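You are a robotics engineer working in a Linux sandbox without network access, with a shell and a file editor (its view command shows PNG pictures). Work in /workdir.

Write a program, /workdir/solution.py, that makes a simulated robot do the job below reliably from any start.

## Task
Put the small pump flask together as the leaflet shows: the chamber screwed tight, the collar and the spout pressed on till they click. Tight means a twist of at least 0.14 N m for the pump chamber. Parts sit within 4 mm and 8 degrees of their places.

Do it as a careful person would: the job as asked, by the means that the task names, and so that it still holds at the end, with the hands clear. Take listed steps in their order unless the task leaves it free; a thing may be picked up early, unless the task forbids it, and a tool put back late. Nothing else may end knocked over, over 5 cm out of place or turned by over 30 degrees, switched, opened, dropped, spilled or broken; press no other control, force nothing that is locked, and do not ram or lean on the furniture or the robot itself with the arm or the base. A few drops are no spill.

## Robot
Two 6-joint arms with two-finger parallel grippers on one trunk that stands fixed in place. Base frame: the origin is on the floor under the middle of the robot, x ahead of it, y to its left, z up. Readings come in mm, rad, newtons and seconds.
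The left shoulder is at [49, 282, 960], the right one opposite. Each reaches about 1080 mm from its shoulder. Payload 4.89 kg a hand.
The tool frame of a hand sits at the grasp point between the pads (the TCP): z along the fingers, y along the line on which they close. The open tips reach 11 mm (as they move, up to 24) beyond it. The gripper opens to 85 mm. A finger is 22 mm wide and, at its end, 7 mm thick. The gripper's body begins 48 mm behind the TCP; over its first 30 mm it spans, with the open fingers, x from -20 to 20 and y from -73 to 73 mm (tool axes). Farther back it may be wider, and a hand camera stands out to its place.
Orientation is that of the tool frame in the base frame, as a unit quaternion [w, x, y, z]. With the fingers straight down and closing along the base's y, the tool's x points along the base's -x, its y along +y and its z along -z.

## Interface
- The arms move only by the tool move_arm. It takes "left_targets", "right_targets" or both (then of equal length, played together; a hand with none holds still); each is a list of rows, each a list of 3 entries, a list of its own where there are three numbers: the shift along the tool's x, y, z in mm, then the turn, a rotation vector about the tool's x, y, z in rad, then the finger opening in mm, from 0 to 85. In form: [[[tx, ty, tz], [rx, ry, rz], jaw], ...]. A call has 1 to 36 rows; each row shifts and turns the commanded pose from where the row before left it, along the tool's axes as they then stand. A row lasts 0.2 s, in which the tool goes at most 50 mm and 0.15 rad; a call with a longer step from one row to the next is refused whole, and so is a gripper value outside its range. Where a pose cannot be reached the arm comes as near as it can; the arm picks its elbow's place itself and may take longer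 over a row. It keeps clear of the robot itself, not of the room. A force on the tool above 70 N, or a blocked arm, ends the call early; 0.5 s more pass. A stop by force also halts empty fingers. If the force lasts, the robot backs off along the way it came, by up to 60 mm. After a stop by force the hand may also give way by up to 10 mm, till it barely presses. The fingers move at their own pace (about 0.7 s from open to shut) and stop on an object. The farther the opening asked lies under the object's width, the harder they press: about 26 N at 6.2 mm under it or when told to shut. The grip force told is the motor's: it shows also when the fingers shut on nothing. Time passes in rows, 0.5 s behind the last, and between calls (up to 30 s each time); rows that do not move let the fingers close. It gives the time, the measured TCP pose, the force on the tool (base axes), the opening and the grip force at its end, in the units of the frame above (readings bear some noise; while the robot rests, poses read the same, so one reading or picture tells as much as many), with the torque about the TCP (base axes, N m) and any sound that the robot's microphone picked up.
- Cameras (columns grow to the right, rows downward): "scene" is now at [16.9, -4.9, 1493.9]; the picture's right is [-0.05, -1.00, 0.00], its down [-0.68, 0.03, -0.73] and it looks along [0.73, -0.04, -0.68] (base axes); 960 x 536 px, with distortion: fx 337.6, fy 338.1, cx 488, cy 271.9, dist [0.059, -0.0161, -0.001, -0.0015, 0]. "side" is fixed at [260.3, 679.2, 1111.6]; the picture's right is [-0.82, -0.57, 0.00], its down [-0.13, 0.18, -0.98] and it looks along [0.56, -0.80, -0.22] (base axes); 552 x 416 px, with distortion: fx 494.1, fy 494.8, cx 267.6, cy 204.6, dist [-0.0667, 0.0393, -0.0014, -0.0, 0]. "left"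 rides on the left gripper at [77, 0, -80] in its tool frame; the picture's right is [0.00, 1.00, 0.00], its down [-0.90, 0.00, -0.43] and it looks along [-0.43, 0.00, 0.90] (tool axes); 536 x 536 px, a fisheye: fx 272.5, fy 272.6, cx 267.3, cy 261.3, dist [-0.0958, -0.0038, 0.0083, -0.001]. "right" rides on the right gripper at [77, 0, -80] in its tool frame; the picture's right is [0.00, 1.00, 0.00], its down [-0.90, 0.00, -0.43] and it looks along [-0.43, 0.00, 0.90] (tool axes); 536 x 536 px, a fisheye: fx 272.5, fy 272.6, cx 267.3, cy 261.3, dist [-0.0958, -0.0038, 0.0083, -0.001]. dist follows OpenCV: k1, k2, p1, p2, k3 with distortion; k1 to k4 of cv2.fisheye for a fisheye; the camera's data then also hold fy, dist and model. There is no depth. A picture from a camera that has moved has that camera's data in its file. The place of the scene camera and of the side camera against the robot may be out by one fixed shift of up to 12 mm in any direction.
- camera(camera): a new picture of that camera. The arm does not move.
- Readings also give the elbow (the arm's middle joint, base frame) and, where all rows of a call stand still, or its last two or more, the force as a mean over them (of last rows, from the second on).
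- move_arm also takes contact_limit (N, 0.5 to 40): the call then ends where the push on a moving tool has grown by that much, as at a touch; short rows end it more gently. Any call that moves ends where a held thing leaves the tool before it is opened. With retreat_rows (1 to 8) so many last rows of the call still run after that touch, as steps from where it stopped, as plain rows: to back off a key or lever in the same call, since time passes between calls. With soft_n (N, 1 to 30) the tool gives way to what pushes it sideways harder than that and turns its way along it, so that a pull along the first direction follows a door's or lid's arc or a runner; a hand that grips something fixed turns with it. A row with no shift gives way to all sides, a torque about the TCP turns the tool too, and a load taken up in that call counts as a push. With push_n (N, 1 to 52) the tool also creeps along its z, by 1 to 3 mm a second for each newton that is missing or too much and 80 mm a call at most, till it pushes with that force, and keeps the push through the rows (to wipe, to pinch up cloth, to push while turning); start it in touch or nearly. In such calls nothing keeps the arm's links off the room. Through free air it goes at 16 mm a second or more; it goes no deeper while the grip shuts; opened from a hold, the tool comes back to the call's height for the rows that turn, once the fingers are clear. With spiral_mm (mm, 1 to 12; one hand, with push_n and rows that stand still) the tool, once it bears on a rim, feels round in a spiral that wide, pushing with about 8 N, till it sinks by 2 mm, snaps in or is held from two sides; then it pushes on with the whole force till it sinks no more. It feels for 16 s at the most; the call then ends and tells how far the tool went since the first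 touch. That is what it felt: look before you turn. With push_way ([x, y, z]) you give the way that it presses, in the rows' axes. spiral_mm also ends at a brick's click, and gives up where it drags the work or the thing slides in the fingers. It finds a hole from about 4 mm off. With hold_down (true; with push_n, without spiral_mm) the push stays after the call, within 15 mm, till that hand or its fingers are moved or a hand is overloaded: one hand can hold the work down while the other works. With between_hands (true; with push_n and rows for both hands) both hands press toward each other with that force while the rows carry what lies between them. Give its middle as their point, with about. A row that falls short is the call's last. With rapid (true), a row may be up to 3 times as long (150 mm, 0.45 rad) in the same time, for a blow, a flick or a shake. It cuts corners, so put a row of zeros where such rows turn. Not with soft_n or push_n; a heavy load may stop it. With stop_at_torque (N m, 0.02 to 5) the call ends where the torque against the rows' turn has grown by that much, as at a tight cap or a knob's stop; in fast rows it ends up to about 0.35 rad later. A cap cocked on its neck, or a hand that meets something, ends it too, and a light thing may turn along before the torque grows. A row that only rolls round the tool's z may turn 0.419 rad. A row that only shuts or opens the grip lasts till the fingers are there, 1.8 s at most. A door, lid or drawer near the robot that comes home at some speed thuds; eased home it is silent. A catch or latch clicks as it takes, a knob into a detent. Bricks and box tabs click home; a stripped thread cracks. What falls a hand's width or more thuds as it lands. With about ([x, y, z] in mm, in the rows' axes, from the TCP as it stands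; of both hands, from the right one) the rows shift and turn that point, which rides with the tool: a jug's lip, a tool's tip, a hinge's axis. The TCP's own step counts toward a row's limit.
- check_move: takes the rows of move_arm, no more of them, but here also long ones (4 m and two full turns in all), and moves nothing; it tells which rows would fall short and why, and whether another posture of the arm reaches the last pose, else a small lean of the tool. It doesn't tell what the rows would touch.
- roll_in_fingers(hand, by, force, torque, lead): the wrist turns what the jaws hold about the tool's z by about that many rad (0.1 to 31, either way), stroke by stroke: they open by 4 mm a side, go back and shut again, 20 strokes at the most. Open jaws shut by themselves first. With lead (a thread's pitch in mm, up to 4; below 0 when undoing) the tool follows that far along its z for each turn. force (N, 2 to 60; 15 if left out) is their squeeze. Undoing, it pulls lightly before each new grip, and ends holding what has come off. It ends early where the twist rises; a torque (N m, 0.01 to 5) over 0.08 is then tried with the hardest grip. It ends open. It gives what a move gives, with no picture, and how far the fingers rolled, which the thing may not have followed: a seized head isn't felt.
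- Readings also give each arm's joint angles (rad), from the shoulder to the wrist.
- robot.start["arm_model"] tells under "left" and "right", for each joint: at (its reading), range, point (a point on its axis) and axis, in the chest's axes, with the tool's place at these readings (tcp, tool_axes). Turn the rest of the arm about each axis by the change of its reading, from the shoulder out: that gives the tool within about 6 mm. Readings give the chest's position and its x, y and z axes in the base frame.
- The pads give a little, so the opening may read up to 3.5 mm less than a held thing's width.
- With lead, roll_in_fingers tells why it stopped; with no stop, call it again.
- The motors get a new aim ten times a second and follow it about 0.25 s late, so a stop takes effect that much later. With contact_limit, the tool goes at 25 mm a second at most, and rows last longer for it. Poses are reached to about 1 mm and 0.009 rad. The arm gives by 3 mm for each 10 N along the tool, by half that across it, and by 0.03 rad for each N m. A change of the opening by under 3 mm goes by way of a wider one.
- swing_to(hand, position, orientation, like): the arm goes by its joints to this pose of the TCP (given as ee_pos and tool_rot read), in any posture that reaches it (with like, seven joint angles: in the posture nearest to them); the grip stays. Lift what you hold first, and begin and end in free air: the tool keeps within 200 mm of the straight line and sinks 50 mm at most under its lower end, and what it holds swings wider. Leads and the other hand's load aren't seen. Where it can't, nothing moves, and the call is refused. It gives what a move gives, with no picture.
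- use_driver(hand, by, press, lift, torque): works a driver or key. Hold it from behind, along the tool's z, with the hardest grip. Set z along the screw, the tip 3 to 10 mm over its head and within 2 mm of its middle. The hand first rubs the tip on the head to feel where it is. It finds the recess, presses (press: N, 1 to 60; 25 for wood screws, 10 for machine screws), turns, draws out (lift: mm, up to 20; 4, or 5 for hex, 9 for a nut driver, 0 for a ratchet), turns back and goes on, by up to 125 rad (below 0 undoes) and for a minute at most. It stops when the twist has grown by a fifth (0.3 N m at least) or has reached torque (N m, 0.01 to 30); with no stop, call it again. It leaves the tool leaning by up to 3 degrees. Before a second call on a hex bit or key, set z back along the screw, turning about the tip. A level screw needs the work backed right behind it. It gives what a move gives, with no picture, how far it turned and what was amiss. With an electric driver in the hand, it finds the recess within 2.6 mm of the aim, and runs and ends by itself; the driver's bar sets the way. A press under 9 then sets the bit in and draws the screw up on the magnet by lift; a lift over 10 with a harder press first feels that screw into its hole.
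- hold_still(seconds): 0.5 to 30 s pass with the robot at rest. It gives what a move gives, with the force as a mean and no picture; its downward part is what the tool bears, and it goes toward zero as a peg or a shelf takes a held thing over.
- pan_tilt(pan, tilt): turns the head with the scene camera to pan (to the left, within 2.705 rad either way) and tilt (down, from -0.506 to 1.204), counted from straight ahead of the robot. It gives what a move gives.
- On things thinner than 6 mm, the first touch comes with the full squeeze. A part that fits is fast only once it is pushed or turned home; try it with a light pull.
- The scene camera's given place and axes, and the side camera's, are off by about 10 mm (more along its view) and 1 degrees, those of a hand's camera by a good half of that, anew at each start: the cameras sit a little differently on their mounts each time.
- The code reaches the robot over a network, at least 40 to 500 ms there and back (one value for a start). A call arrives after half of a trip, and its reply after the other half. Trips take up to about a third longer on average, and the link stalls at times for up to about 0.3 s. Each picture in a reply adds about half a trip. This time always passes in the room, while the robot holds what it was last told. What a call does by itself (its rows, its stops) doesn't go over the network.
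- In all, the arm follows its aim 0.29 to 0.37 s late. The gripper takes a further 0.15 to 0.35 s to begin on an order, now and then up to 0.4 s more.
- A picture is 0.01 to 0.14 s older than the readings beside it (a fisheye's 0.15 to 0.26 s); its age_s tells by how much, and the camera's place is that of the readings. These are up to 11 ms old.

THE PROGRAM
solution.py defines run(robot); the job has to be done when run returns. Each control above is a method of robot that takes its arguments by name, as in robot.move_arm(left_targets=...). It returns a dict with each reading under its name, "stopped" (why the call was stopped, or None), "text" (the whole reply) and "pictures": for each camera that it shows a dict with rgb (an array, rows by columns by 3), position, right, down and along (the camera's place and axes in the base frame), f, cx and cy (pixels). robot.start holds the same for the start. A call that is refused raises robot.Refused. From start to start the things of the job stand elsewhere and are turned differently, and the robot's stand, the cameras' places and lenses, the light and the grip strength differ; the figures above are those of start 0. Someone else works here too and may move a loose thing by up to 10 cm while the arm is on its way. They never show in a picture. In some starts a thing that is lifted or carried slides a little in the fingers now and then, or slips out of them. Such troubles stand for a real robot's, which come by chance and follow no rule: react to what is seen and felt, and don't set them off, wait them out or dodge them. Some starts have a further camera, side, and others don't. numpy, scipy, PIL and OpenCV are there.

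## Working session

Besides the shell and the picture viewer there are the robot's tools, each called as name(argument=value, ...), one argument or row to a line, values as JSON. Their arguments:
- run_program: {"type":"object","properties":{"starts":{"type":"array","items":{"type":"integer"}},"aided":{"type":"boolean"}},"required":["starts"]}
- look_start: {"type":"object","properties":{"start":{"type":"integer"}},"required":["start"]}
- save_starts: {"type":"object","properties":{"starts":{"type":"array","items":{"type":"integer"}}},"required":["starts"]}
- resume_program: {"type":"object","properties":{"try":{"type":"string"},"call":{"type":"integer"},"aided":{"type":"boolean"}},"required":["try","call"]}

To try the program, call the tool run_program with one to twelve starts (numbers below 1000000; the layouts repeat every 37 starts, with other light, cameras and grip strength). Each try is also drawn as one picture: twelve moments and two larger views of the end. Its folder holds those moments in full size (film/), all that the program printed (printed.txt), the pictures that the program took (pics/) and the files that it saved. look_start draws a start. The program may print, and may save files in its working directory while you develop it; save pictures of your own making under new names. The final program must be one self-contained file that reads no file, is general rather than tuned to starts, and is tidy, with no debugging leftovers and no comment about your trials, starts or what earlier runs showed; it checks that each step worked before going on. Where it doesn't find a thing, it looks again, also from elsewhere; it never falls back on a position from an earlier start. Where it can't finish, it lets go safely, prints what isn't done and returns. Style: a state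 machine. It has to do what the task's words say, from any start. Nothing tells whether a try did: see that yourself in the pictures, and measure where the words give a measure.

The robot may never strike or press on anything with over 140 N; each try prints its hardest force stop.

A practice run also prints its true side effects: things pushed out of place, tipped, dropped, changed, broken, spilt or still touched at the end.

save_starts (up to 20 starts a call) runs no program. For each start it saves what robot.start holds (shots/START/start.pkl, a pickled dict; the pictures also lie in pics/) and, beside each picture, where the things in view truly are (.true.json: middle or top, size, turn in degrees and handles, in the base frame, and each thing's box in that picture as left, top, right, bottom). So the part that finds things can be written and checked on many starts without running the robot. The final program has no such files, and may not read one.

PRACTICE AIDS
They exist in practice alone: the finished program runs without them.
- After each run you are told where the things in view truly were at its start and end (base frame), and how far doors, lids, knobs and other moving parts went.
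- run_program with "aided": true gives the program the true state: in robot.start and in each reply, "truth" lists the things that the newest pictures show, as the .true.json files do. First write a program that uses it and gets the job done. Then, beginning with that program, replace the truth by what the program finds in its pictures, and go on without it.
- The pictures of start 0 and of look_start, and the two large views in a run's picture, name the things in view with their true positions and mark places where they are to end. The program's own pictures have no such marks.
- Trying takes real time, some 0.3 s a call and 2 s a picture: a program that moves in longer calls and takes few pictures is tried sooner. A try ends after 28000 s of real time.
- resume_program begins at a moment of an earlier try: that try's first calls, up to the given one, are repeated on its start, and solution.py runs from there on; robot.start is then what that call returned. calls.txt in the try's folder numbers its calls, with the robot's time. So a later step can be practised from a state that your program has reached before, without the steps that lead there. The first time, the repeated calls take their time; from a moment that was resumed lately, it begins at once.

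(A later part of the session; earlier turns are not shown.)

```bash
cd /workdir && wc -l src/*.py && cat src/a_head.py src/b_shapes.py
```

```text
  138 src/a_head.py
  241 src/b_shapes.py
  145 src/c_see.py
  241 src/d_find.py
  230 src/e_arm.py
  489 src/f_job.py
 1484 total
"""Puts the small pump flask together, part by part, in the order of its leaflet.

The things are found by matching their outlines in the pictures of the hand cameras, which
are first calibrated on the things themselves. Lengths are in mm and angles in degrees.
"""
import math
import re
from dataclasses import dataclass, field, replace
from functools import cached_property, lru_cache

import cv2
import numpy as np
from scipy.optimize import least_squares
from scipy.spatial.transform import Rotation

UP = np.array([0.0, 0.0, 1.0])
HALO = np.array([(math.cos(angle), math.sin(angle), 0) for angle in np.radians(range(0, 360, 24))])

# The room: this job's end of the table, and the leaflet that leans back behind it.
TABLE_X, TABLE_Y, TABLE_Z = (640.0, 1010.0), (-290.0, 358.0), 740.0
LEAFLET_X, LEAFLET_Y, LEAFLET_SLOPE = 945.0, -130.0, 0.5

# The arms: where the left one starts, the lengths in its wrist, and how far its two long links reach.
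SHOULDER = np.array([60.0, 420.0, 960.0])
WRIST_ASIDE, WRIST_LINK, WRIST_TO_TCP, FULL_STRETCH = 134.0, 100.0, 242.0, 814.0

# The hands. A mount is the shift and turn by which a camera sits otherwise than stated.
CAMERA_ON_TOOL = np.array([77.0, 0.0, -80.0])
CAMERA_AXES = np.array([[0.0, -0.9023, -0.4311], [1.0, 0.0, 0.0], [0.0, -0.4311, 0.9023]])
MOUNT_SPREAD = np.array([6.0, 6.0, 6.0, 0.5, 0.5, 0.5])
WIDE_OPEN = 85.0
PAD_WIDTH = 22.0
HEADROOM = 35.0

# Poses of the left hand (x, y, least z, yaw, pitch); the right hand's are their mirror images.
PARKING = (600, 330, 1060, 0, 10)
LOOKOUTS = (((740, 235, 1050, 0, 0), (810, 170, 960, 60, 5), (800, 145, 960, -20, 20), (810, 105, 960, -90, 5)),
            ((760, 60, 1020, -20, 0), (850, 230, 990, -70, 10), (730, 170, 960, 30, 0), (780, 260, 960, -40, 10)))

# The things in the order of the search, plainest first, with the least score that counts as a find.
LEAST_SCORE = {"flask": 0.2, "plunger": 0.42, "gasket": 0.36, "valve": 0.3, "bellows": 0.28, "chamber": 0.23,
               "collar": 0.25, "siphon": 0.22, "spout": 0.22, "spring": 0.18}
PLAIN_PARTS = ("plunger", "gasket", "valve", "bellows", "chamber", "collar")
HOLDER_LIFT = {"siphon": 14.0, "valve": 7.0}
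WOOD_TINT = (1, 0, -1)
PEG_RADIUS = 43.5

LIGHT_PUSHES = ({"push_n": 4}, {"push_n": 6, "spiral_mm": 3})
FIRM_PUSHES = ({"push_n": 14, "spiral_mm": 3}, {"push_n": 14})
THREAD_PITCH = 3.0
MOST_TURNING = 1500
AIMED_TWIST, LEAST_TWIST = 0.26, 0.19   # N m; tight is 0.14


@dataclass(frozen=True)
class Part:
    """A step of the leaflet. The three last heights are those of the part's foot over the flask's."""
    name: str
    width: float    # between the fingers
    bite: float     # height of the finger tips over its foot
    entry: float    # where it begins to need its true place
    bears: float    # where the hand feels it come to bear
    seat: float     # where it sits in the end
    fastening: str = ""


PARTS = (Part("gasket", 48, 8.5, 154, 146.5, 144),
         Part("siphon", 16, 136, 42, 30, 30),
         Part("chamber", 58, 29, 162, 150.4, 143, "screw"),
         Part("valve", 14, 12, 176, 167, 167),
         Part("spring", 24, 23, 186, 166.3, 166),
         Part("bellows", 49, 28, 201, 167.5, 166),
         Part("plunger", 40, 12, 206, 202.3, 202),
         Part("collar", 58, 8, 226, 192, 192, "click"),
         Part("spout", 21, 9, 152, 140, 140, "click"))

# For shifting a part or picking it up after a fall: the point to pinch, the line between the
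# fingers, and the turns from upright in which it can come to lie.
ON_SIDE, ON_HEAD = (0, 90, 0), (0, 180, 0)
HANDLING = {"gasket": ((0, 0, -4), (0, 44, 0), [ON_HEAD]),
            "siphon": ((0, 0, 145), (0, 16, 0), [(0, 82, 0)]),
            "chamber": ((0, 0, 37), (0, 58, 0), [ON_SIDE, ON_HEAD]),
            "valve": ((0, 0, 13.5), (0, 14, 0), [ON_SIDE, ON_HEAD]),
            "spring": ((0, 0, 31), (0, 24, 0), [ON_SIDE]),
            "bellows": ((0, 0, 36), (0, 49, 0), [ON_SIDE]),
            "plunger": ((0, 0, 20), (0, 44, 0), [(0, 104, 0), ON_HEAD]),
            "collar": ((0, 0, 16), (0, 58, 0), [ON_SIDE, ON_HEAD]),
            "spout": ((20, 0, 15), (61, 0, 0), [(90, 0, 0), (-90, 0, 0), (180, 0, 0)])}


class Setback(Exception):
    """A step did not go as it should."""


class Slip(Setback):
    """The part has left the fingers."""


def spin(yaw):
    return Rotation.from_euler("z", yaw, degrees=True).as_matrix()


def heading(yaw):
    return spin(yaw)[:, 0]


def bearing(vector):
    return math.degrees(math.atan2(vector[1], vector[0]))


def wrap(angle):
    return (angle + 180.0) % 360.0 - 180.0


def turned(vector):
    """The rotation matrix of a rotation vector in degrees."""
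    return cv2.Rodrigues(np.radians(np.asarray(vector, float)))[0]


def tool_axes(yaw, pitch):
    """Fingers down and tipped toward the yaw by the pitch, with the camera on the near side."""
    return spin(yaw) @ turned((0, -pitch, 0)) @ np.diag([-1.0, 1.0, -1.0])


def tool_yaw(axes):
    return bearing(axes[:, 1]) - 90.0


def swung(place, axes, axis, angle):
    """A pose after a turn about the upright line through the axis point."""
    return axis + spin(angle) @ (place - axis), spin(angle) @ axes


def tip_reach(opening):
    """How far the finger tips stand out beyond the TCP at this opening."""
    return 11.0 + 0.93 * (math.sqrt(57.15 ** 2 - (opening / 2 - 4.9) ** 2) - 43.0)


# --------------------------------------------------------------------------------------
# Shapes, each about the middle of its foot

@dataclass
class Shape:
    tubes: list = field(default_factory=list)   # inner radius, outer radius, bottom, top, x
    rims: list = field(default_factory=list)    # radius, height, x: circles that show as edges
    boxes: list = field(default_factory=list)   # two opposite corners
    rods: list = field(default_factory=list)    # two ends and a radius
    tint: tuple = None                          # weights of red, green and blue that bring it out

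    @property
    def height(self):
        return max(tube[3] for tube in self.tubes)

    @property
    def radius(self):
        return max(tube[1] for tube in self.tubes)

    @property
    def core(self):
        """The part of the shape that looks the same however it is turned."""
        return Shape(*([ring for ring in rings if ring[-1] == 0] for rings in (self.tubes, self.rims)))

    @property
    def is_round(self):
        return not (self.boxes or self.rods)

    def topped(self, other, height):
        """This shape with a round one on its axis."""
        return replace(self, rims=self.rims + [(radius, z + height, x) for radius, z, x in other.rims],
                       tubes=self.tubes + [(inner, outer, bottom + height, top + height, x)
                                           for inner, outer, bottom, top, x in other.tubes])

    def hides(self, points, eye):
        """Which of the points this shape covers, seen from the eye (all in its own axes)."""
        ray = eye - points + 1e-9
        hidden = np.zeros(len(points), bool)
        for inner, outer, bottom, top, x in self.tubes:
            start, flat = points[:, :2] - (x, 0), ray[:, :2]
            ends = (np.array([[bottom + 0.6], [top - 0.6]]) - points[:, 2]) / ray[:, 2]
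            first, last = np.clip(ends.min(0), 0, 1), np.clip(ends.max(0), 0, 1)
            closest = np.clip(-(start * flat).sum(1) / (flat * flat).sum(1), first, last)
            near, *far = (np.linalg.norm(start + t[:, None] * flat, axis=1) for t in (closest, first, last))
            hidden |= (last > first) & (near < outer - 0.6) & (np.maximum(*far) > inner + 0.6 * (inner > 0))
        for low, high in self.boxes:
            one, other = (np.add(low, 0.6) - points) / ray, (np.add(high, -0.6) - points) / ray
            hidden |= np.minimum(one, other).max(1).clip(0) < np.maximum(one, other).min(1).clip(None, 1)
        return hidden

    def outline(self, eye, spacing):
        """Points on the edges that the eye sees, and the edges' directions there."""
        points, along, lines = [], [], []
        for radius, height, x in self.rims:
            count = max(12, int(2 * math.pi * radius / spacing))
            angle = np.arange(count) * 2 * math.pi / count
            cos, sin, zero = np.cos(angle), np.sin(angle), np.zeros(count)
            points.append(np.stack([x + radius * cos, radius * sin, zero + height], 1))
            along.append(np.stack([-sin, cos, zero], 1))
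        for _, outer, bottom, top, x in self.tubes:
            distance = math.hypot(eye[0] - x, eye[1])
            for side in (-1, 1) if distance > 1.5 * outer and top - bottom > 6 else ():
                angle = math.atan2(eye[1], eye[0] - x) + side * math.acos(outer / distance)
                at = (x + outer * math.cos(angle), outer * math.sin(angle))
                lines.append(((*at, bottom), (*at, top)))
        for (x0, y0, z0), (x1, y1, z1) in self.boxes:
            lines += [((x0, y, z), (x1, y, z)) for y in (y0, y1) for z in (z0, z1)]
            lines += [((x1, y0, z), (x1, y1, z)) for z in (z0, z1)]
        for start, end, radius in self.rods:
            across = np.cross(end - start, eye - start)
            lines += [(start + side * across, end + side * across) for side in
                      np.array([-radius, radius]) / np.linalg.norm(across)]
        for start, end in lines:
            step = np.subtract(end, start)
            length = np.linalg.norm(step)
            share = (np.arange(math.ceil(length / spacing)) + 0.5) / math.ceil(length / spacing)
            points.append(start + share[:, None] * step)
            along.append(np.tile(step / length, (len(share), 1)))
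        points, along = np.vstack(points), np.vstack(along)
        ray = eye - points
        crosswise = np.linalg.norm(np.cross(ray, along), axis=1) / np.linalg.norm(ray, axis=1)
        keep = ~self.hides(points, eye) & (crosswise > 0.35)
        return points[keep], along[keep]


def round_shape(tubes, rims, tint=None):
    return Shape([(*tube, 0) for tube in tubes], [(*rim, 0) for rim in rims], tint=tint)


def flask_shape():
    """The flask with its peg toward x and its handle 115 degrees further round."""
    shape = round_shape([(0, 55.2, 0, 121), (0, 55.8, 121, 134), (0, 52, 134, 140), (19, 24.5, 140, 154)],
                        [(55.9, 1.9), (54.6, 16.7), (54.7, 120.2), (52, 139.9), (24.7, 154), (18.8, 153.5)])
    shape.tubes.append((0, 4.5, 140, 151, PEG_RADIUS))
    shape.rims += [(3.5, 151.7, PEG_RADIUS), (4.5, 141, PEG_RADIUS)]
    bends = [radius * heading(115) + height * UP for radius, height in ((56, 126), (88, 123), (88, 43), (56, 30))]
    shape.rods = [(start, end, 6.5) for start, end in zip(bends, bends[1:])]
    return shape


SHAPES = {
    "flask": flask_shape(),
    "gasket": round_shape([(15, 18.6, 1, 10), (15, 23.8, 10, 14)],
                          [(23.8, 14), (14.9, 13.7), (23.6, 10.6), (18.6, 1.4)]),
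    "siphon": round_shape([(0, 3.5, 0, 128), (0, 21, 128, 132), (3, 8, 132, 146)],
                          [(20.8, 132.1), (20.5, 127.8), (7.8, 146.3), (3.1, 146.3), (7.9, 132.7)]),
    "chamber": round_shape([(25.5, 29, 0, 49), (8.5, 26, 20, 23)],
                           [(28.9, 49), (25.3, 48.7), (29.1, 1.2), (8.5, 22.7)]),
    "valve": round_shape([(0, 2.4, 0, 9.5), (0, 6.8, 9.5, 19)], [(6.7, 18.6), (6.5, 9.2)], tint=(-2, 5, -3)),
    "spring": round_shape([(11.8, 11.8, 2, 34)], [(10.8, 35), (11.8, 2.8)]),
    "bellows": round_shape([(14, 22.2, 36, 40), (14, 24, 3, 36)], [(22, 40.2), (13.9, 40), (24.5, 3)]),
    "plunger": round_shape([(0, 23.8, 4, 7.5), (0, 20, 7.5, 22)],
                           [(17.8, 24.2), (23.7, 7.4), (23.8, 4), (19.8, 7)], tint=(1.5, -3, 1.5)),
    "collar": round_shape([(20.6, 29, 18, 22), (26, 29, 0, 18)], [(28.8, 22.1), (20.3, 21.5), (29, 0.7)]),
    "spout": Shape([(0, 10.5, 1, 21, 0), (0, 6.3, 1, 13, 44)], [(10, 22, 0), (10.5, 1.5, 0), (6.3, 1.5, 44)],
                   [((4, -9, 13), (50.7, 9, 21.2))]),
    "siphon holder": round_shape([(0, 48, 0, 14), (0, 11, 14, 60)], []),
    "valve holder": round_shape([(0, 27, 0, 16)], []),
}


@dataclass
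class Thing:
    """A shape at a place; its axes are the columns of a matrix."""
    shape: Shape
    place: np.ndarray
    axes: np.ndarray = field(default_factory=lambda: np.eye(3))

    def own(self, points):
        return (points - self.place) @ self.axes

    def hides(self, points, eye):
        return self.shape.hides(self.own(points), self.own(eye))

    def outline(self, eye, spacing):
        points, along = self.shape.outline(self.own(eye), spacing)
        return self.place + points @ self.axes.T, along @ self.axes.T

    def moved(self, shift, turn=(0, 0, 0), pivot=None):
        pivot, rotation = self.place if pivot is None else pivot, turned(turn)
        return Thing(self.shape, pivot + shift + rotation @ (self.place - pivot), rotation @ self.axes)

    def carried(self, place, axes):
        """The same thing, where its own place and axes were given in a frame with these."""
        return Thing(self.shape, place + axes @ self.place, axes @ self.axes)

    @property
    def yaw(self):
        return bearing(self.axes[:, 0])

    @property
    def is_upright(self):
        return self.axes[2, 2] > 0.95

    @property
    def spins(self):
        """Whether it looks the same however it is turned on the table."""
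        return self.shape.is_round and abs(self.axes[2, 2]) > 0.95

    @property
    def heart(self):
        """The middle of its widest part."""
        _, _, bottom, top, _ = max(self.shape.tubes, key=lambda tube: tube[1])
        return self.place + (bottom + top) / 2 * self.axes[:, 2]

    def lying(self, spot):
        """The same thing, moved to rest on the table with its heart over a spot."""
        lean = math.hypot(*self.axes[2, :2])
        ends = [(radius, z, x) for _, radius, *heights, x in self.shape.tubes for z in heights] + self.shape.rims
        lowest = 0.0 if self.is_upright else min(self.axes[2] @ (x, 0, z) - lean * radius for radius, z, x in ends)
        return self.moved((*(spot - self.heart)[:2], TABLE_Z - lowest - self.place[2]))

    def differs(self, other, distance=5, angle=10):
        """Whether the two are farther apart than this; a round thing may turn about its axis."""
        alike = (self.axes * other.axes).sum(0)[2 if self.shape.is_round else 0:]
        return np.linalg.norm(self.heart - other.heart) > distance or alike.min() < math.cos(math.radians(angle))

    def seen_from(self, place, axes):
        """The same thing in the frame of a tool that has this pose."""
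        return self.carried(-place @ axes, axes.T)

    def tool_for(self, goal):
        """For a thing in a tool's frame: the tool's pose that brings it to the goal."""
        axes = goal.axes @ self.axes.T
        return goal.place - axes @ self.place, axes

    @cached_property
    def footprint(self):
        """Upright cylinders that hold the thing, as rows of x, y, radius and top."""
        lean = math.sqrt(max(0.0, 1 - self.axes[2, 2] ** 2))
        strands = [((x, 0, bottom), (x, 0, top), radius, lean * radius)
                   for _, radius, bottom, top, x in self.shape.tubes]
        strands += [((x0 + y, 0, z), (x1 - y, 0, z), y, lean * y) for (x0, _, _), (x1, y, z) in self.shape.boxes]
        strands += [(start, end, radius, radius) for start, end, radius in self.shape.rods]
        rows = []
        for *ends, radius, rise in strands:
            start, end = self.place + np.array(ends) @ self.axes.T
            count = 2 + int(math.dist(start[:2], end[:2]) / 8)
            rows += [(x, y, radius, z + rise) for x, y, z in np.linspace(start, end, count)]
        return np.array(rows)

    @property
    def top(self):
        return self.footprint[:, 3].max()


def gripper_boxes(opening):
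    """The gripper's body, links and fingers as boxes in the tool's axes."""
    inside, tip = opening / 2, tip_reach(opening)
    boxes = [((-21, -max(55, inside + 31), -78), (21, max(55, inside + 31), -46))]
    for x, width, front in ((11.5, 8.5, tip + 0.5), (11.5, 15, tip - 16), (16, 32, tip - 36)):
        boxes += [((-x, inside, -48), (x, inside + width, front)),
                  ((-x, -inside - width, -48), (x, -inside, front))]
    return boxes


@lru_cache
def hand_points(opening):
    """Points all over the gripper, its camera and the wrist, in the tool's axes."""
    knuckle = 63.5 + 10 * opening / WIDE_OPEN
    boxes = [*gripper_boxes(opening), ((-14, -knuckle, -98), (14, knuckle, -46)), ((20, -25, -105), (100, 25, -62))]
    wrist = [(37 + depth / 10) * HALO - depth * UP for depth in range(80, 340, 20)]
    return np.vstack([*(lattice(low, high, 5) for low, high in boxes), *wrist])


def lattice(low, high, count):
    return np.stack(np.meshgrid(*np.linspace(low, high, count).T), -1).reshape(-1, 3)


def gaps(points, thing):
    """How far each point stays from a thing when it comes straight down to where it is."""
    x, y, radius, top = thing.footprint.T
    return np.maximum(np.hypot(points[:, :1] - x, points[:, 1:2] - y) - radius, points[:, 2:] - top).min(1)


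def crowding(points, things):
    """A cost that grows as the points come within 15 mm of the things or, less so, of the leaflet."""
    behind = points[points[:, 1] > LEAFLET_Y]
    leaflet = np.min(LEAFLET_X + LEAFLET_SLOPE * (behind[:, 2] - TABLE_Z) - behind[:, 0], initial=99)
    nearest = [gaps(points[points[:, 2] < thing.top + 15], thing).min(initial=15) for thing in things]
    return 3 * max(15 - leaflet, 0) + sum((15 - gap) ** 2 + 40 * max(4 - gap, 0) for gap in nearest)
```

```bash
cd /workdir && cat src/c_see.py src/d_find.py
```

```text
# --------------------------------------------------------------------------------------
# Seeing

class View:
    """A picture of a hand camera. The mount says how the camera truly sits on the hand."""
    DIRECTIONS = 12

    def __init__(self, picture, tcp, opening, mount):
        self.lens = picture
        self.image = cv2.GaussianBlur(picture["rgb"].astype(np.float32), (0, 0), 0.7)
        stated = np.array([picture["right"], picture["down"], picture["along"]]).T
        self.tcp, self.tool_axes = np.array(tcp, float), Rotation.from_matrix(stated @ CAMERA_AXES.T).as_matrix()
        self.tints = {}
        self.set_mount(mount)
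        self.free = self.free_pixels(opening)

    def free_pixels(self, opening):
        """The part of the fisheye's circle that the gripper does not cover."""
        height, width = self.image.shape[:2]
        free = cv2.circle(np.zeros((height, width), np.uint8), (width // 2, height // 2), width // 2 - 12, 1, -1)
        for low, high in gripper_boxes(opening):
            pixels = self.project(self.tcp + lattice(low, high, 4) @ self.tool_axes.T)
            cv2.fillConvexPoly(free, cv2.convexHull(np.rint(pixels).astype(np.int32)), 0)
        return free

    def set_mount(self, mount):
        axes = self.tool_axes @ CAMERA_AXES
        self.eye = self.tcp + self.tool_axes @ CAMERA_ON_TOOL + axes @ mount[:3]
        self.axes = axes @ turned(mount[3:])

    def project(self, points):
        x, y, z = np.moveaxis((points - self.eye.astype(points.dtype)) @ self.axes.astype(points.dtype), -1, 0)
        radius = np.sqrt(x * x + y * y) + 1e-6
        angle = np.arctan2(radius, z)
        lens, square = self.lens, angle * angle
        k1, k2, k3, k4 = map(float, lens["dist"])
        scale = angle * (1 + square * (k1 + square * (k2 + square * (k3 + square * k4)))) / radius
        return np.stack([lens["cx"] + lens["f"] * scale * x, lens["cy"] + lens["fy"] * scale * y], -1)

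    def pixel_index(self, points):
        """Where the points lie in the flattened picture."""
        height, width = self.image.shape[:2]
        pixel = (self.project(points) + 0.5).astype(np.int32)
        return pixel[..., 1].clip(0, height - 1) * width + pixel[..., 0].clip(0, width - 1)

    def sees(self, points, others=()):
        seen = self.free.ravel()[self.pixel_index(points)] > 0
        for thing in others:
            seen &= ~thing.hides(points, self.eye)
        return seen

    def normals(self, points, along):
        step = self.project(points + 0.1 * along) - self.project(points)
        return step[:, ::-1] * (1, -1) / np.linalg.norm(step, axis=1, keepdims=True)

    def edges_of(self, thing, others=(), pixels=3.0):
        """The visible points on a thing's edges, and the edges' normals in the picture."""
        spacing = pixels * np.linalg.norm(thing.place - self.eye) / self.lens["f"]
        points, along = thing.outline(self.eye, spacing)
        seen = self.sees(points, others)
        return points[seen], self.normals(points[seen], along[seen])

    @cached_property
    def edge_maps(self):
        """For each direction of the normal, how clear an edge each pixel shows (0 to 1)."""
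        tone = 100 * np.log(self.image + 25)
        across, down = (cv2.Sobel(tone, cv2.CV_32F, *order) / 8 for order in ((1, 0), (0, 1)))
        xx, xy, yy = ((a * b).sum(2).ravel() for a, b in ((across, across), (across, down), (down, down)))
        turns = [heading(180 * k / self.DIRECTIONS).tolist() for k in range(self.DIRECTIONS)]
        steep = np.sqrt([np.abs(c * c * xx + 2 * c * s * xy + s * s * yy) for c, s, _ in turns])
        return (steep - 1.5 * np.roll(steep, self.DIRECTIONS // 2, 0)).clip(0) / (steep + 4)

    @cached_property
    def clutter(self):
        return cv2.blur(self.edge_maps.max(0).reshape(self.free.shape), (7, 7)).ravel()

    def match(self, points, normals, tint=None):
        """For each point, how clearly an edge with that normal passes through it, plus its tint."""
        index = self.pixel_index(points)
        direction = np.rint(np.arctan2(normals[:, 1], normals[:, 0]) * self.DIRECTIONS / math.pi).astype(int)
        merit = self.edge_maps[direction % self.DIRECTIONS, index]
        return merit + self.tinted(tint)[index].clip(0, 0.4) if tint else merit

    def tinted(self, tint):
        if tint not in self.tints:
            self.tints[tint] = (self.image @ np.float32(tint) / (self.image.sum(2) + 40)).ravel()
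        return self.tints[tint]

    def wood_round(self, places):
        """How clearly each place lies in the middle of a wooden stand (0 to 1)."""
        inside, outside = (np.median(self.tinted(WOOD_TINT)[self.pixel_index(places[:, None] + radius * HALO)], axis=1)
                           for radius in (22, 55))
        return (10 * (inside - outside)).clip(0, 1)

    def nearest_edges(self, points, normals, reach):
        """Where each point's edge lies along its normal, in pixels, and how clear it is (0 to 1)."""
        pixels = self.project(points)
        offsets = np.arange(-reach - 1, reach + 1.01, 0.5)
        across = (pixels[:, None] + offsets[:, None] * normals[:, None]).astype(np.float32)
        line = cv2.remap(self.image, across[..., 0], across[..., 1], cv2.INTER_CUBIC)
        steep = np.linalg.norm(line[:, 2:] - line[:, :-2], axis=2)
        before, here, after = steep[:, :-2], steep[:, 1:-1], steep[:, 2:]
        merit = here * (here >= before) * (here > after) * np.exp(-(offsets[2:-2] / reach) ** 2)
        best = np.arange(len(points)), merit.argmax(1)
        bend = np.minimum(before[best] - 2 * here[best] + after[best], -1e-6)
        offset = offsets[2:-2][best[1]] + np.clip(0.25 * (before[best] - after[best]) / bend, -0.5, 0.5)
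        floor = 0.06 * (line.mean((1, 2)) + 25)
        return (pixels * normals).sum(1) + offset, (merit[best] > 0) * here[best] / (here[best] + floor)


def adjust(scene, start, spread, reaches=(3.0, 2.0, 1.5)):
    """Changes some numbers till the edges of a scene lie on those of the pictures.

    scene(numbers) gives (view, thing, things in front) for every sighting. The spread says how
    far each number may lie from zero. Returns the numbers and the share of edges that agree.
    """
    numbers, spread = np.array(start, float), np.array(spread, float)
    agreement = 0.0
    for reach in reaches:
        targets = []
        for view, thing, others in scene(numbers):
            points, normals = view.edges_of(thing, others)
            found = view.nearest_edges(points, normals, reach) if len(points) else (np.zeros(0), np.zeros(0))
            targets.append((thing.own(points), normals, *found))
        clarity = np.concatenate([target[3] for target in targets])
        if len(clarity) < 12:
            return numbers, 0.0

        def misses(trial):
            return np.concatenate([(view.project(thing.place + points @ thing.axes.T) * normals).sum(1) - edge
                                   for (view, thing, _), (points, normals, edge, _) in zip(scene(trial), targets)])

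        miss = misses(numbers)
        slope = np.array([misses(numbers + 0.01 * unit) - miss for unit in np.eye(len(numbers))]).T / 0.01
        change = np.zeros(len(numbers))
        for _ in range(6):
            weight = clarity ** 2 / (1 + ((miss + slope @ change) / (0.35 * reach)) ** 2) ** 2
            change = -np.linalg.solve(slope.T @ (weight[:, None] * slope) + np.diag(spread ** -2),
                                      slope.T @ (weight * miss) + numbers * spread ** -2)
        numbers = numbers + change
        agreement = np.mean(clarity * np.exp(-(miss + slope @ change) ** 2))
    scene(numbers)
    return numbers, agreement


def sweep(view, thing, shifts, others=(), tile=80.0):
    """How well the picture shows the thing after each of many shifts; nan where it can't tell.

    Its edges count for it, and clutter round about counts against it. The pale siphon counts
    double over its stand.
    """
    shape = thing.shape
    tops = thing.place + shape.height * thing.axes[:, 2] + shifts
    tiles = np.floor((shifts - shifts.min(0)) / tile) @ (1e4, 1e2, 1)
    seen = np.linalg.norm(tops - view.eye, axis=1) < 450
    if tiles.any():
        seen &= view.sees(tops, others)
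    ring = shape.height / 2 * thing.axes[:, 2] + (shape.radius + 16) * HALO
    scores = np.full(len(shifts), np.nan)
    for number in np.unique(tiles[seen]):
        chosen = seen & (tiles == number)
        sample = thing.moved(shifts[chosen].mean(0))
        rest = np.float32(thing.place + shifts[chosen] - sample.place)[:, None]
        points, along = sample.outline(view.eye, max(2.5, shape.radius / 4))
        free = view.sees(points, others)
        if free.sum() > 0.35 * len(free):
            points, along = points[free], along[free]
            on, off = (view.clutter[view.pixel_index(np.float32(spots) + rest)]
                       for spots in (points[::3], sample.place + ring))
            edges = view.match(np.float32(points) + rest, view.normals(points, along), shape.tint)
            scores[chosen] = edges.mean(1) + on.mean(1) / 4 - np.median(off, axis=1) / 2
    if shape is SHAPES["siphon"] and thing.is_upright and thing.place[2] < TABLE_Z + 20:
        scores[seen] *= 1 + view.wood_round(thing.place + shifts[seen])
    return scores


def consensus(scores):
    """The mean over the views that can tell, lowered where those are few."""
    scores = np.array(scores)
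    return np.nansum(scores, 0) / (np.isfinite(scores).sum(0) + len(scores) / 8)


def grid(x_range, y_range, step):
    x, y = np.meshgrid(np.arange(*x_range, step), np.arange(*y_range, step), indexing="ij")
    return np.stack([x, y, np.zeros_like(x)], -1)


def around(place, reach, step):
    return grid((place[0] - reach, place[0] + reach), (place[1] - reach, place[1] + reach), step)


def standing(name):
    """A thing as it stands on the table or in its holder, at the origin's x and y."""
    return Thing(SHAPES[name], UP * (TABLE_Z + HOLDER_LIFT.get(name, 0)))


def fallen(name):
    """A part in each of the ways in which it can lie on the table."""
    return [Thing(SHAPES[name], UP, turned(turn)).lying(UP) for turn in HANDLING[name][2]]


def refined(views, thing, others=()):
    """A thing after the small shift and turn on the level that suit its edges best."""
    def placed(numbers):
        return thing.moved((*numbers[:2], 0), (0, 0, numbers[2]), thing.heart)

    return placed(adjust(lambda numbers: [(view, placed(numbers), others) for view in views],
                         np.zeros(3), (5, 5, 1e-3 if thing.spins else 10))[0])


def best_turn(views, thing, others):
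    """Turns a thing about its upright axis to where what sticks out from it shows best."""
    shape, core = thing.shape, Thing(thing.shape.core, thing.place)
    rings = ([ring for ring in rings if ring[-1] != 0] for rings in (shape.tubes, shape.rims))
    limbs = Thing(Shape(*rings, shape.boxes, shape.rods), thing.place, thing.axes)

    def score(turn):
        turned_limbs = limbs.moved(0, (0, 0, turn))
        merits = np.concatenate([view.match(*view.edges_of(turned_limbs, [core, *others])) for view in views])
        return merits.sum() / (len(merits) + 20) + 0.06 * math.exp(-(turn / 15) ** 2)

    return thing.moved(0, (0, 0, max(range(-180, 180, 3), key=score)))


def search(views, thing, places, others=()):
    """Which of the places suits a thing best; returns it there and its score.

    Where two suit about as well, the place that it has now is preferred.
    """
    shifts = places.reshape(-1, 3) - thing.heart * (1, 1, 0)
    if not (thing.is_upright or thing.spins):
        return search_lying(views, thing, shifts, others)
    core = thing if thing.shape.is_round else Thing(thing.shape.core, thing.place)
    scores = consensus([sweep(view, core, shifts, others) for view in views])
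    merits = scores * (1 + 0.3 * np.exp(-(shifts ** 2).sum(1) / 9))
    if core is thing:
        return refined(views, thing.moved(shifts[merits.argmax()]), others), scores[merits.argmax()]
    finds, least = [(thing, 0.0)], max((0.5 if thing.shape.boxes else 0.8) * merits.max(), 0.05)
    while merits.max() > least and len(finds) < 8:
        shift = shifts[merits.argmax()]
        merits[np.linalg.norm(shifts - shift, axis=1) < 10] = 0
        found = refined(views, best_turn(views, thing.moved(shift), others), others)
        finds.append((found, score_of(views, found, others)))
    return max(finds, key=lambda find: find[1])


def search_lying(views, thing, shifts, others):
    """The best of the shifts and of all turns for a thing that lies on its side, and its score."""
    def ranked(thing, shifts, turns):
        poses = [thing.moved(0, (0, 0, turn), thing.heart) for turn in turns]
        scores = [consensus([sweep(view, pose, shifts, others) for view in views]) for pose in poses]
        order = np.argsort([-score.max() for score in scores])
        return [poses[number].moved(shifts[scores[number].argmax()]) for number in order]

    nudges = around((0, 0), 4.5, 1.5).reshape(-1, 3)
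    finds = [refined(views, ranked(rough, nudges, range(-12, 13, 3))[0], others)
             for rough in ranked(thing, shifts, range(0, 360, 20))[:4]]
    return max(((found, score_of(views, found, others)) for found in finds),
               key=lambda find: find[1] * (1 if find[0].differs(thing) else 1.1))


def best_of(views, poses, places, others):
    """Searches for a thing in each of its poses; the first is preferred where two suit about as well."""
    finds = [search(views, pose, places, others) for pose in poses]
    return max(finds, key=lambda find: find[1] * (1.1 if find is finds[0] else 1))


def score_of(views, thing, others=()):
    return consensus([sweep(view, thing, np.zeros((1, 3)), others) for view in views])[0]


def clear_of(places, radius, things):
    """Those of the places where a thing of this radius has room to stand."""
    places = places.reshape(-1, 3)
    for thing in things:
        for x, y, other_radius, _ in np.unique(thing.footprint * (1, 1, 1, 0), axis=0):
            places = places[np.hypot(places[:, 0] - x, places[:, 1] - y) > other_radius + min(radius, 20) - 6]
    return places


def lumps(views, shape, places, others, count=4):
    """Those places of a 4 mm grid where something of about this size stands out most from the table."""
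    spots, maps = places.reshape(-1, 3) + (TABLE_Z + 8) * UP, []
    for view in views:
        pixels = view.pixel_index(spots)
        seen = view.sees(spots, others) & (np.linalg.norm(spots - view.eye, axis=1) < 450)
        seen = cv2.erode(seen.reshape(places.shape[:2]).astype(np.uint8), None).ravel()
        odd = view.clutter[pixels] + (view.tinted(shape.tint)[pixels].clip(0, 1) if shape.tint else 0)
        maps.append(np.where(seen, odd, np.nan))
    odd = consensus(maps) * on_open_table(spots)
    odd = cv2.GaussianBlur(odd.reshape(places.shape[:2]), (0, 0), shape.radius / 5, borderType=cv2.BORDER_CONSTANT)
    found = []
    for _ in range(count):
        found.append(spots[odd.argmax()] * (1, 1, 0))
        odd[np.linalg.norm(places - found[-1], axis=2) < 35] = 0
    return found


def on_open_table(places):
    x, y, _ = places.T
    back = np.where(y > LEAFLET_Y, LEAFLET_X + 10, TABLE_X[1])
    return (TABLE_X[0] < x) & (x < back) & (TABLE_Y[0] < y) & (y < TABLE_Y[1] - 18)


def fit_held(view, thing, pinch):
    """Where a held thing is now, which may have slid down or swung about the line of the pads."""
    hinge = view.tool_axes[:, 1]
    slides = np.arange(-20.0, 5.1)
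    swings = np.arange(-24.0, 24.1, 2.0)
    scores = np.nan_to_num([sweep(view, thing.moved(0, swing * hinge, pinch), slides[:, None] * UP)
                            for swing in swings])
    merits = scores * (1 + 0.2 * np.exp(-(slides / 2) ** 2) + 0.4 / (1 + (swings[:, None] / 4) ** 2))
    swing, slide = np.unravel_index(merits.argmax(), merits.shape)

    def placed(numbers):
        return thing.moved(numbers[:3] + slides[slide] * UP, (numbers[3] + swings[swing]) * hinge, pinch)

    return placed(adjust(lambda numbers: [(view, placed(numbers), ())], np.zeros(4), (0.3, 0.3, 1.5, 1.0))[0])


def track_plain_parts(views):
    """Finds the plainest parts in views whose mounts are not known yet.

    Returns, for each part, where each view on its own puts it.
    """
    places = grid(TABLE_X, TABLE_Y, 3.0)
    shifts, size = places.reshape(-1, 3), places.shape[:2]
    disc = cv2.getStructuringElement(cv2.MORPH_ELLIPSE, (11, 11))
    maps = {name: [sweep(view, standing(name), shifts).reshape(size) for view in views] for name in PLAIN_PARTS}
    totals = {name: consensus([scores * 0 + cv2.dilate(np.nan_to_num(scores), disc) for scores in maps[name]])
              for name in PLAIN_PARTS}
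    tracks = {}
    while totals:
        name = max(totals, key=lambda name: totals[name].max())
        away = np.linalg.norm(places - shifts[totals.pop(name).argmax()], axis=2)
        totals = {other: total * (away > 40) for other, total in totals.items()}
        near = [np.nan_to_num(scores) * (away < 30) for scores in maps[name]]
        tracks[name] = {view: refined([view], standing(name).moved(shifts[scores.argmax()]))
                        for view, scores in zip(views, near) if scores.max() > 0.25}
    return tracks


def rough_mount(views, tracks):
    """The mount with which one camera's views come nearest to agreeing on the tracked parts."""
    bundles = []
    for track in tracks.values():
        tops = {view: track[view].place + UP * track[view].shape.height for view in views if view in track}
        bundles.append([(view, view.axes.T @ (top - view.eye), top[2]) for view, top in tops.items()])

    def scatter(mount):
        misses = [mount / MOUNT_SPREAD]
        for view in views:
            view.set_mount(mount)
        for bundle in bundles:
            rays = [(view.eye, view.axes @ ray, height) for view, ray, height in bundle]
            spots = [(eye + ray * (height - eye[2]) / ray[2])[:2] for eye, ray, height in rays]
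            misses += [one - other for i, one in enumerate(spots) for other in spots[:i]]
        return np.concatenate(misses)

    mount = least_squares(scatter, np.zeros(6), loss="soft_l1").x
    mount = least_squares(scatter, mount, loss="cauchy").x
    scatter(mount)
    return mount


def fine_mount(views, things, mount):
    """The mount with which one camera's views agree on the things' edges, and how well they do."""
    things = {name: Thing(thing.shape.core, thing.place) for name, thing in things.items()}
    in_front = {name: [things["flask"]] if name != "flask" and "flask" in things else [] for name in things}
    sightings = [(view, name) for view in views for name, thing in things.items()
                 if np.linalg.norm(thing.place - view.eye) < 400
                 and search([view], thing, around(thing.place, 6, 2), in_front[name])[1] > LEAST_SCORE[name]]
    names = sorted({name for _, name in sightings})
    if len(sightings) < 8:
        return mount, 0.0

    def scene(numbers):
        for view in views:
            view.set_mount(numbers[:6])
        shifts = dict(zip(names, numbers[6:].reshape(-1, 2)))
        now = {name: things[name].moved((*shift, 0)) for name, shift in shifts.items()}
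        return [(view, now[name], in_front[name]) for view, name in sightings]

    numbers, agreement = adjust(scene, [*mount, *[0, 0] * len(names)], [*MOUNT_SPREAD, *[5, 5] * len(names)],
                                (4.0, 3.0, 2.0, 1.5, 1.5))
    return numbers[:6], agreement
```

```bash
cd /workdir && cat src/e_arm.py
```

```text
# --------------------------------------------------------------------------------------
# Moving

class Arm:
    """One arm with its hand and camera. Its load is the held thing, in the tool's axes."""

    def __init__(self, robot, side, sounds):
        self.robot, self.side, self.sounds = robot, side, sounds
        self.mirror = 1 if side == "left" else -1
        self.base = SHOULDER * (1, self.mirror, 1)
        self.mount, self.calibrated = np.zeros(6), False
        self.jaw, self.load, self.parked = WIDE_OPEN, None, False
        self.read(robot.start)

    def read(self, reply):
        w, x, y, z = reply[f"{self.side}_tool_rot"]
        self.axes = Rotation.from_quat([x, y, z, w]).as_matrix()
        self.tcp = np.array(reply[f"{self.side}_ee_pos"], float)
        self.force = np.array(reply.get(f"{self.side}_mean force", reply[f"{self.side}_ft_force"]), float)
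        self.torque = np.array(reply[f"{self.side}_torque"], float)
        self.opening = reply[f"{self.side}_gripper_width"]
        self.sounds.extend(re.findall("snap|click|pop", str(reply.get("heard"))))
        if self.load and (self.opening < 6 or "left the tool" in str(reply.get("stopped"))):
            self.load = None
            raise Slip("it slipped out of the fingers")

    @property
    def held(self):
        return self.load.carried(self.tcp, self.axes)

    def hold(self, thing):
        self.load = thing.seen_from(self.tcp, self.axes)

    def ahead(self, place):
        """The yaw in which the arm points when it reaches for a place."""
        return bearing(place - self.base)

    def pose(self, x, y, z, yaw, pitch):
        """A pose that is given for the left hand, as this hand takes it."""
        return np.array([x, y * self.mirror, z], float), tool_axes(yaw * self.mirror, pitch)

    def twist(self, axis):
        """The torque on the tool about an upright axis, in N m."""
        return self.torque[2] + np.cross((self.tcp - axis) / 1000, self.force)[2]

    def look(self):
        picture = self.robot.camera(camera=self.side)["pictures"][self.side]
        return View(picture, self.tcp, self.opening, self.mount)

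    def line(self, start, end, step, turn_step=8.0):
        """Poses on the straight way between two. The wrist never turns through the side where it has its stop."""
        middle = -25.0 * self.mirror
        yaws = np.array([middle + wrap(tool_yaw(axes) - middle) for _, axes in (start, end)])
        first, shift = spin(-yaws[0]) @ start[1], end[0] - start[0]
        tipping = Rotation.from_matrix(spin(-yaws[1]) @ end[1] @ first.T).as_rotvec(degrees=True)
        count = math.ceil(max(np.linalg.norm(shift) / step, (np.ptp(yaws) + np.linalg.norm(tipping)) / turn_step, 1))
        return [(start[0] + share * shift, spin(np.interp(share, (0, 1), yaws)) @ turned(share * tipping) @ first)
                for share in np.arange(1, count + 1) / count]

    def rows(self, poses):
        return [[((place - start) @ before).tolist(), Rotation.from_matrix(before.T @ axes).as_rotvec().tolist(),
                 float(self.jaw)] for (start, before), (place, axes) in zip([(self.tcp, self.axes), *poses], poses)]

    def follow(self, poses, **options):
        """Goes through the poses; tells whether one of the stops asked for in the options came first."""
        self.parked = False
        rows = self.rows(poses)
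        for first in range(0, len(rows), 36):
            reply = self.robot.move_arm(**{f"{self.side}_targets": rows[first:first + 36]}, **options)
            self.read(reply)
            if reply["stopped"] and not options:
                raise Setback("the arm was stopped on its way")
            if reply["stopped"]:
                return True
        return False

    def move(self, place, axes=None, step=30.0, rest=0, **options):
        poses = self.line((self.tcp, self.axes), (place, self.axes if axes is None else axes), step)
        return self.follow(poses + poses[-1:] * rest, **options)

    def creep(self, place, axes=None, step=5.0):
        """Goes to a pose near things, ready to stop at a touch."""
        touched = self.move(place, axes, step, rest=2, contact_limit=5)
        if math.dist(self.tcp, place) > (3.5 if touched else 8):
            raise Setback("the hand met something on its way" if touched else "the arm fell short")

    def stay(self, **options):
        return self.move(self.tcp, rest=2, **options)

    def is_long_enough(self, place, axes):
        wrist = place - WRIST_TO_TCP * axes[:, 2] - self.base
        across = heading(bearing(wrist) + self.mirror * math.degrees(WRIST_ASIDE / math.hypot(*wrist[:2])) + 90)
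        link = np.cross(axes[:, 2], across)
        return np.linalg.norm(wrist - wrist @ across * across - WRIST_LINK * link / np.linalg.norm(link)) < FULL_STRETCH

    def can_reach(self, poses):
        way = [pose for ends in zip([(self.tcp, self.axes), *poses], poses) for pose in self.line(*ends, 400, 60)]
        try:
            reply = self.robot.check_move(**{f"{self.side}_targets": self.rows(way)})
        except self.robot.Refused:
            return False
        return not any("fall short" in key for key in reply)

    def grip(self, width, tolerance=3):
        self.jaw = 0.0
        self.stay()
        if abs(self.opening - width) > tolerance:
            raise Setback("the fingers did not get hold of it")

    def let_go(self, opening):
        self.load, self.jaw = None, min(opening, WIDE_OPEN)
        self.stay()


# --------------------------------------------------------------------------------------
# Choosing a grasp

@dataclass
class Grasp:
    """A way to take a part. With a goal, the part is only put down there to be taken anew."""
    arm: Arm
    load: Thing
    width: float
    cost: float
    goal: Thing = None


class Planner:
    """Lists the ways in which one arm can get at a part among other things, from above the ceiling."""
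    DETOUR = 60.0
    HOPELESS = 1200.0

    def __init__(self, arm, part, others, ceiling, failed=()):
        self.arm, self.part, self.others, self.ceiling, self.failed = arm, part, others, ceiling, failed

    def cost(self, place, axes, width):
        points = place + hand_points(width + 14) @ axes.T
        if points[:, 2].min() < TABLE_Z + 1 or not all(self.arm.is_long_enough(np.append(place[:2], height), axes)
                                                       for height in (place[2], self.ceiling)):
            return math.inf
        wrist = place - 250 * axes[:, 2]
        strain = abs(wrap(tool_yaw(axes) - self.arm.ahead(place))) / 10 + math.dist(wrist[:2], self.arm.base[:2]) / 20
        again = sum(100 * math.exp(-np.sum((axes - other) ** 2) / 0.3 - np.sum((place - spot) ** 2) / 900)
                    for spot, other in self.failed)
        return crowding(points, self.others) + strain + again

    def lookouts(self, spot):
        """Poses on three sides from which the camera has a near and free view of a spot on the table."""
        spot = np.append(spot[:2], TABLE_Z + 15)

        def cost(pose):
            eye = pose[0] + pose[1] @ CAMERA_ON_TOOL
            hidden = any(other.hides(spot[None], eye)[0] for other in self.others)
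            return self.cost(*pose, 70) + 200 * hidden + math.dist(eye, spot) / 2

        heights = np.arange(max(60, SHAPES[self.part.name].height + 35), 300, 45)
        sides = [[(spot + height * UP, tool_axes(self.arm.ahead(spot) + middle + turn, 20))
                  for height in heights for turn in (-30, 0, 30)] for middle in (-80, 0, 80)]
        return [pose for pose in (min(side, key=cost) for side in sides) if cost(pose) < 500]

    def grasps(self, thing):
        """All grasps of the part: to fit it, to raise it from its side or head, or to lay it elsewhere."""
        if thing.is_upright and (thing.spins or thing.place[2] > TABLE_Z + 100):
            return self.fitting(thing)
        grasps = self.relayed(self.handling(thing, (0, 20)), thing)
        if thing.is_upright:
            return grasps + self.fitting(thing)
        for grasp, raised in self.raising(thing):
            cannot_stand = raised.is_upright and self.part.name in HOLDER_LIFT
            grasps += [grasp] if cannot_stand else self.relayed([grasp], raised, -2 * self.DETOUR)
        return grasps

    def grasp(self, thing, tip, axes, width, extra=0):
        place = tip - tip_reach(width) * axes[:, 2]
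        return Grasp(self.arm, thing.seen_from(place, axes), width, self.cost(place, axes, width) + extra)

    def fitting(self, thing):
        """Grasps of an upright part that leave room to fit it. A greater pitch reaches farther."""
        pinch, yaws = thing.place + (self.part.bite + 4) * UP, self.arm.ahead(thing.place) + np.arange(-120, 121, 15)
        if not thing.spins:
            pinch, yaws = pinch + 4 * thing.axes[:, 0], [thing.yaw + 180]
        return [self.grasp(thing, pinch + 4 * axes[:, 2] + 0.13 * (pitch - 20) * UP, axes, self.part.width, pitch - 20)
                for pitch in (20, 30, 40) for axes in (tool_axes(yaw, pitch) for yaw in yaws)]

    def handling(self, thing, pitches):
        """Grasps that only have to hold the part, with the finger tips just clear of the table."""
        pinch, span, _ = HANDLING[self.part.name]
        across = np.cross(UP, thing.axes[:, 2]) if thing.shape.is_round else thing.axes @ span
        yaws = range(0, 360, 30) if thing.spins else bearing(across) + np.array([-90, 90])
        grasps = []
        for axes in (tool_axes(yaw, pitch) for yaw in yaws for pitch in pitches):
            tip = thing.place + thing.axes @ pinch + 6 * axes[:, 2]
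            tip[2] = max(tip[2], TABLE_Z + 2.5 + PAD_WIDTH / 2 * abs(axes[2, 0]))
            grasps.append(self.grasp(thing, tip, axes, max(span)))
        return [grasp for grasp in grasps if grasp.cost < self.HOPELESS]

    def raising(self, thing):
        """Low grasps from which a quarter turn of the hand brings the part more upright, and the part after it."""
        pairs = [(grasp, thing.moved(0, -90 * grasp.load.tool_for(thing)[1][:, 1]))
                 for grasp in self.handling(thing, (-55, -62))]
        better = [pair for pair in pairs if pair[1].axes[2, 2] > thing.axes[2, 2] + 0.5]
        return sorted(better, key=lambda pair: pair[0].cost)[:3]

    def relayed(self, grasps, thing, bonus=0):
        """These grasps, each with the turns in which it can put the thing down at a free spot to be taken anew."""
        spot, relayed = self.free_spot(thing), []
        for turn in range(0, 360, 30) if grasps else ():
            goal = thing.moved(0, (0, 0, turn)).lying(spot)
            extra = self.DETOUR + bonus + self.cost_of_next(goal) + crowding(goal.footprint[:, (0, 1, 3)], self.others)
            for grasp in grasps:
                place, axes = grasp.load.tool_for(goal)
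                cost = grasp.cost + extra + self.cost(place + 5 * UP, axes, grasp.width)
                relayed.append(replace(grasp, goal=goal, cost=cost))
        return relayed

    def cost_of_next(self, thing):
        """What the next grasp would cost that brings a part further, if it lay like this."""
        if thing.is_upright and thing.spins:
            return 0
        grasps = self.fitting(thing) if thing.is_upright else [grasp for grasp, _ in self.raising(thing)]
        return min([math.inf, *(grasp.cost for grasp in grasps)])

    def free_spot(self, thing):
        """A place well inside the table, near the thing and far from the others."""
        margin = 55 + thing.shape.height / 2
        spots = grid((TABLE_X[0] + margin, 860), (TABLE_Y[0] + margin, 280), 15).reshape(-1, 3)
        room = np.min([gaps(spots, other) - other.shape.height / 4 for other in self.others], 0)
        way = sum(np.linalg.norm((spots - place)[:, :2], axis=1) for place in (thing.heart, self.arm.base))
        return spots[np.argmax(room.clip(None, 90) - way / 12)]
```

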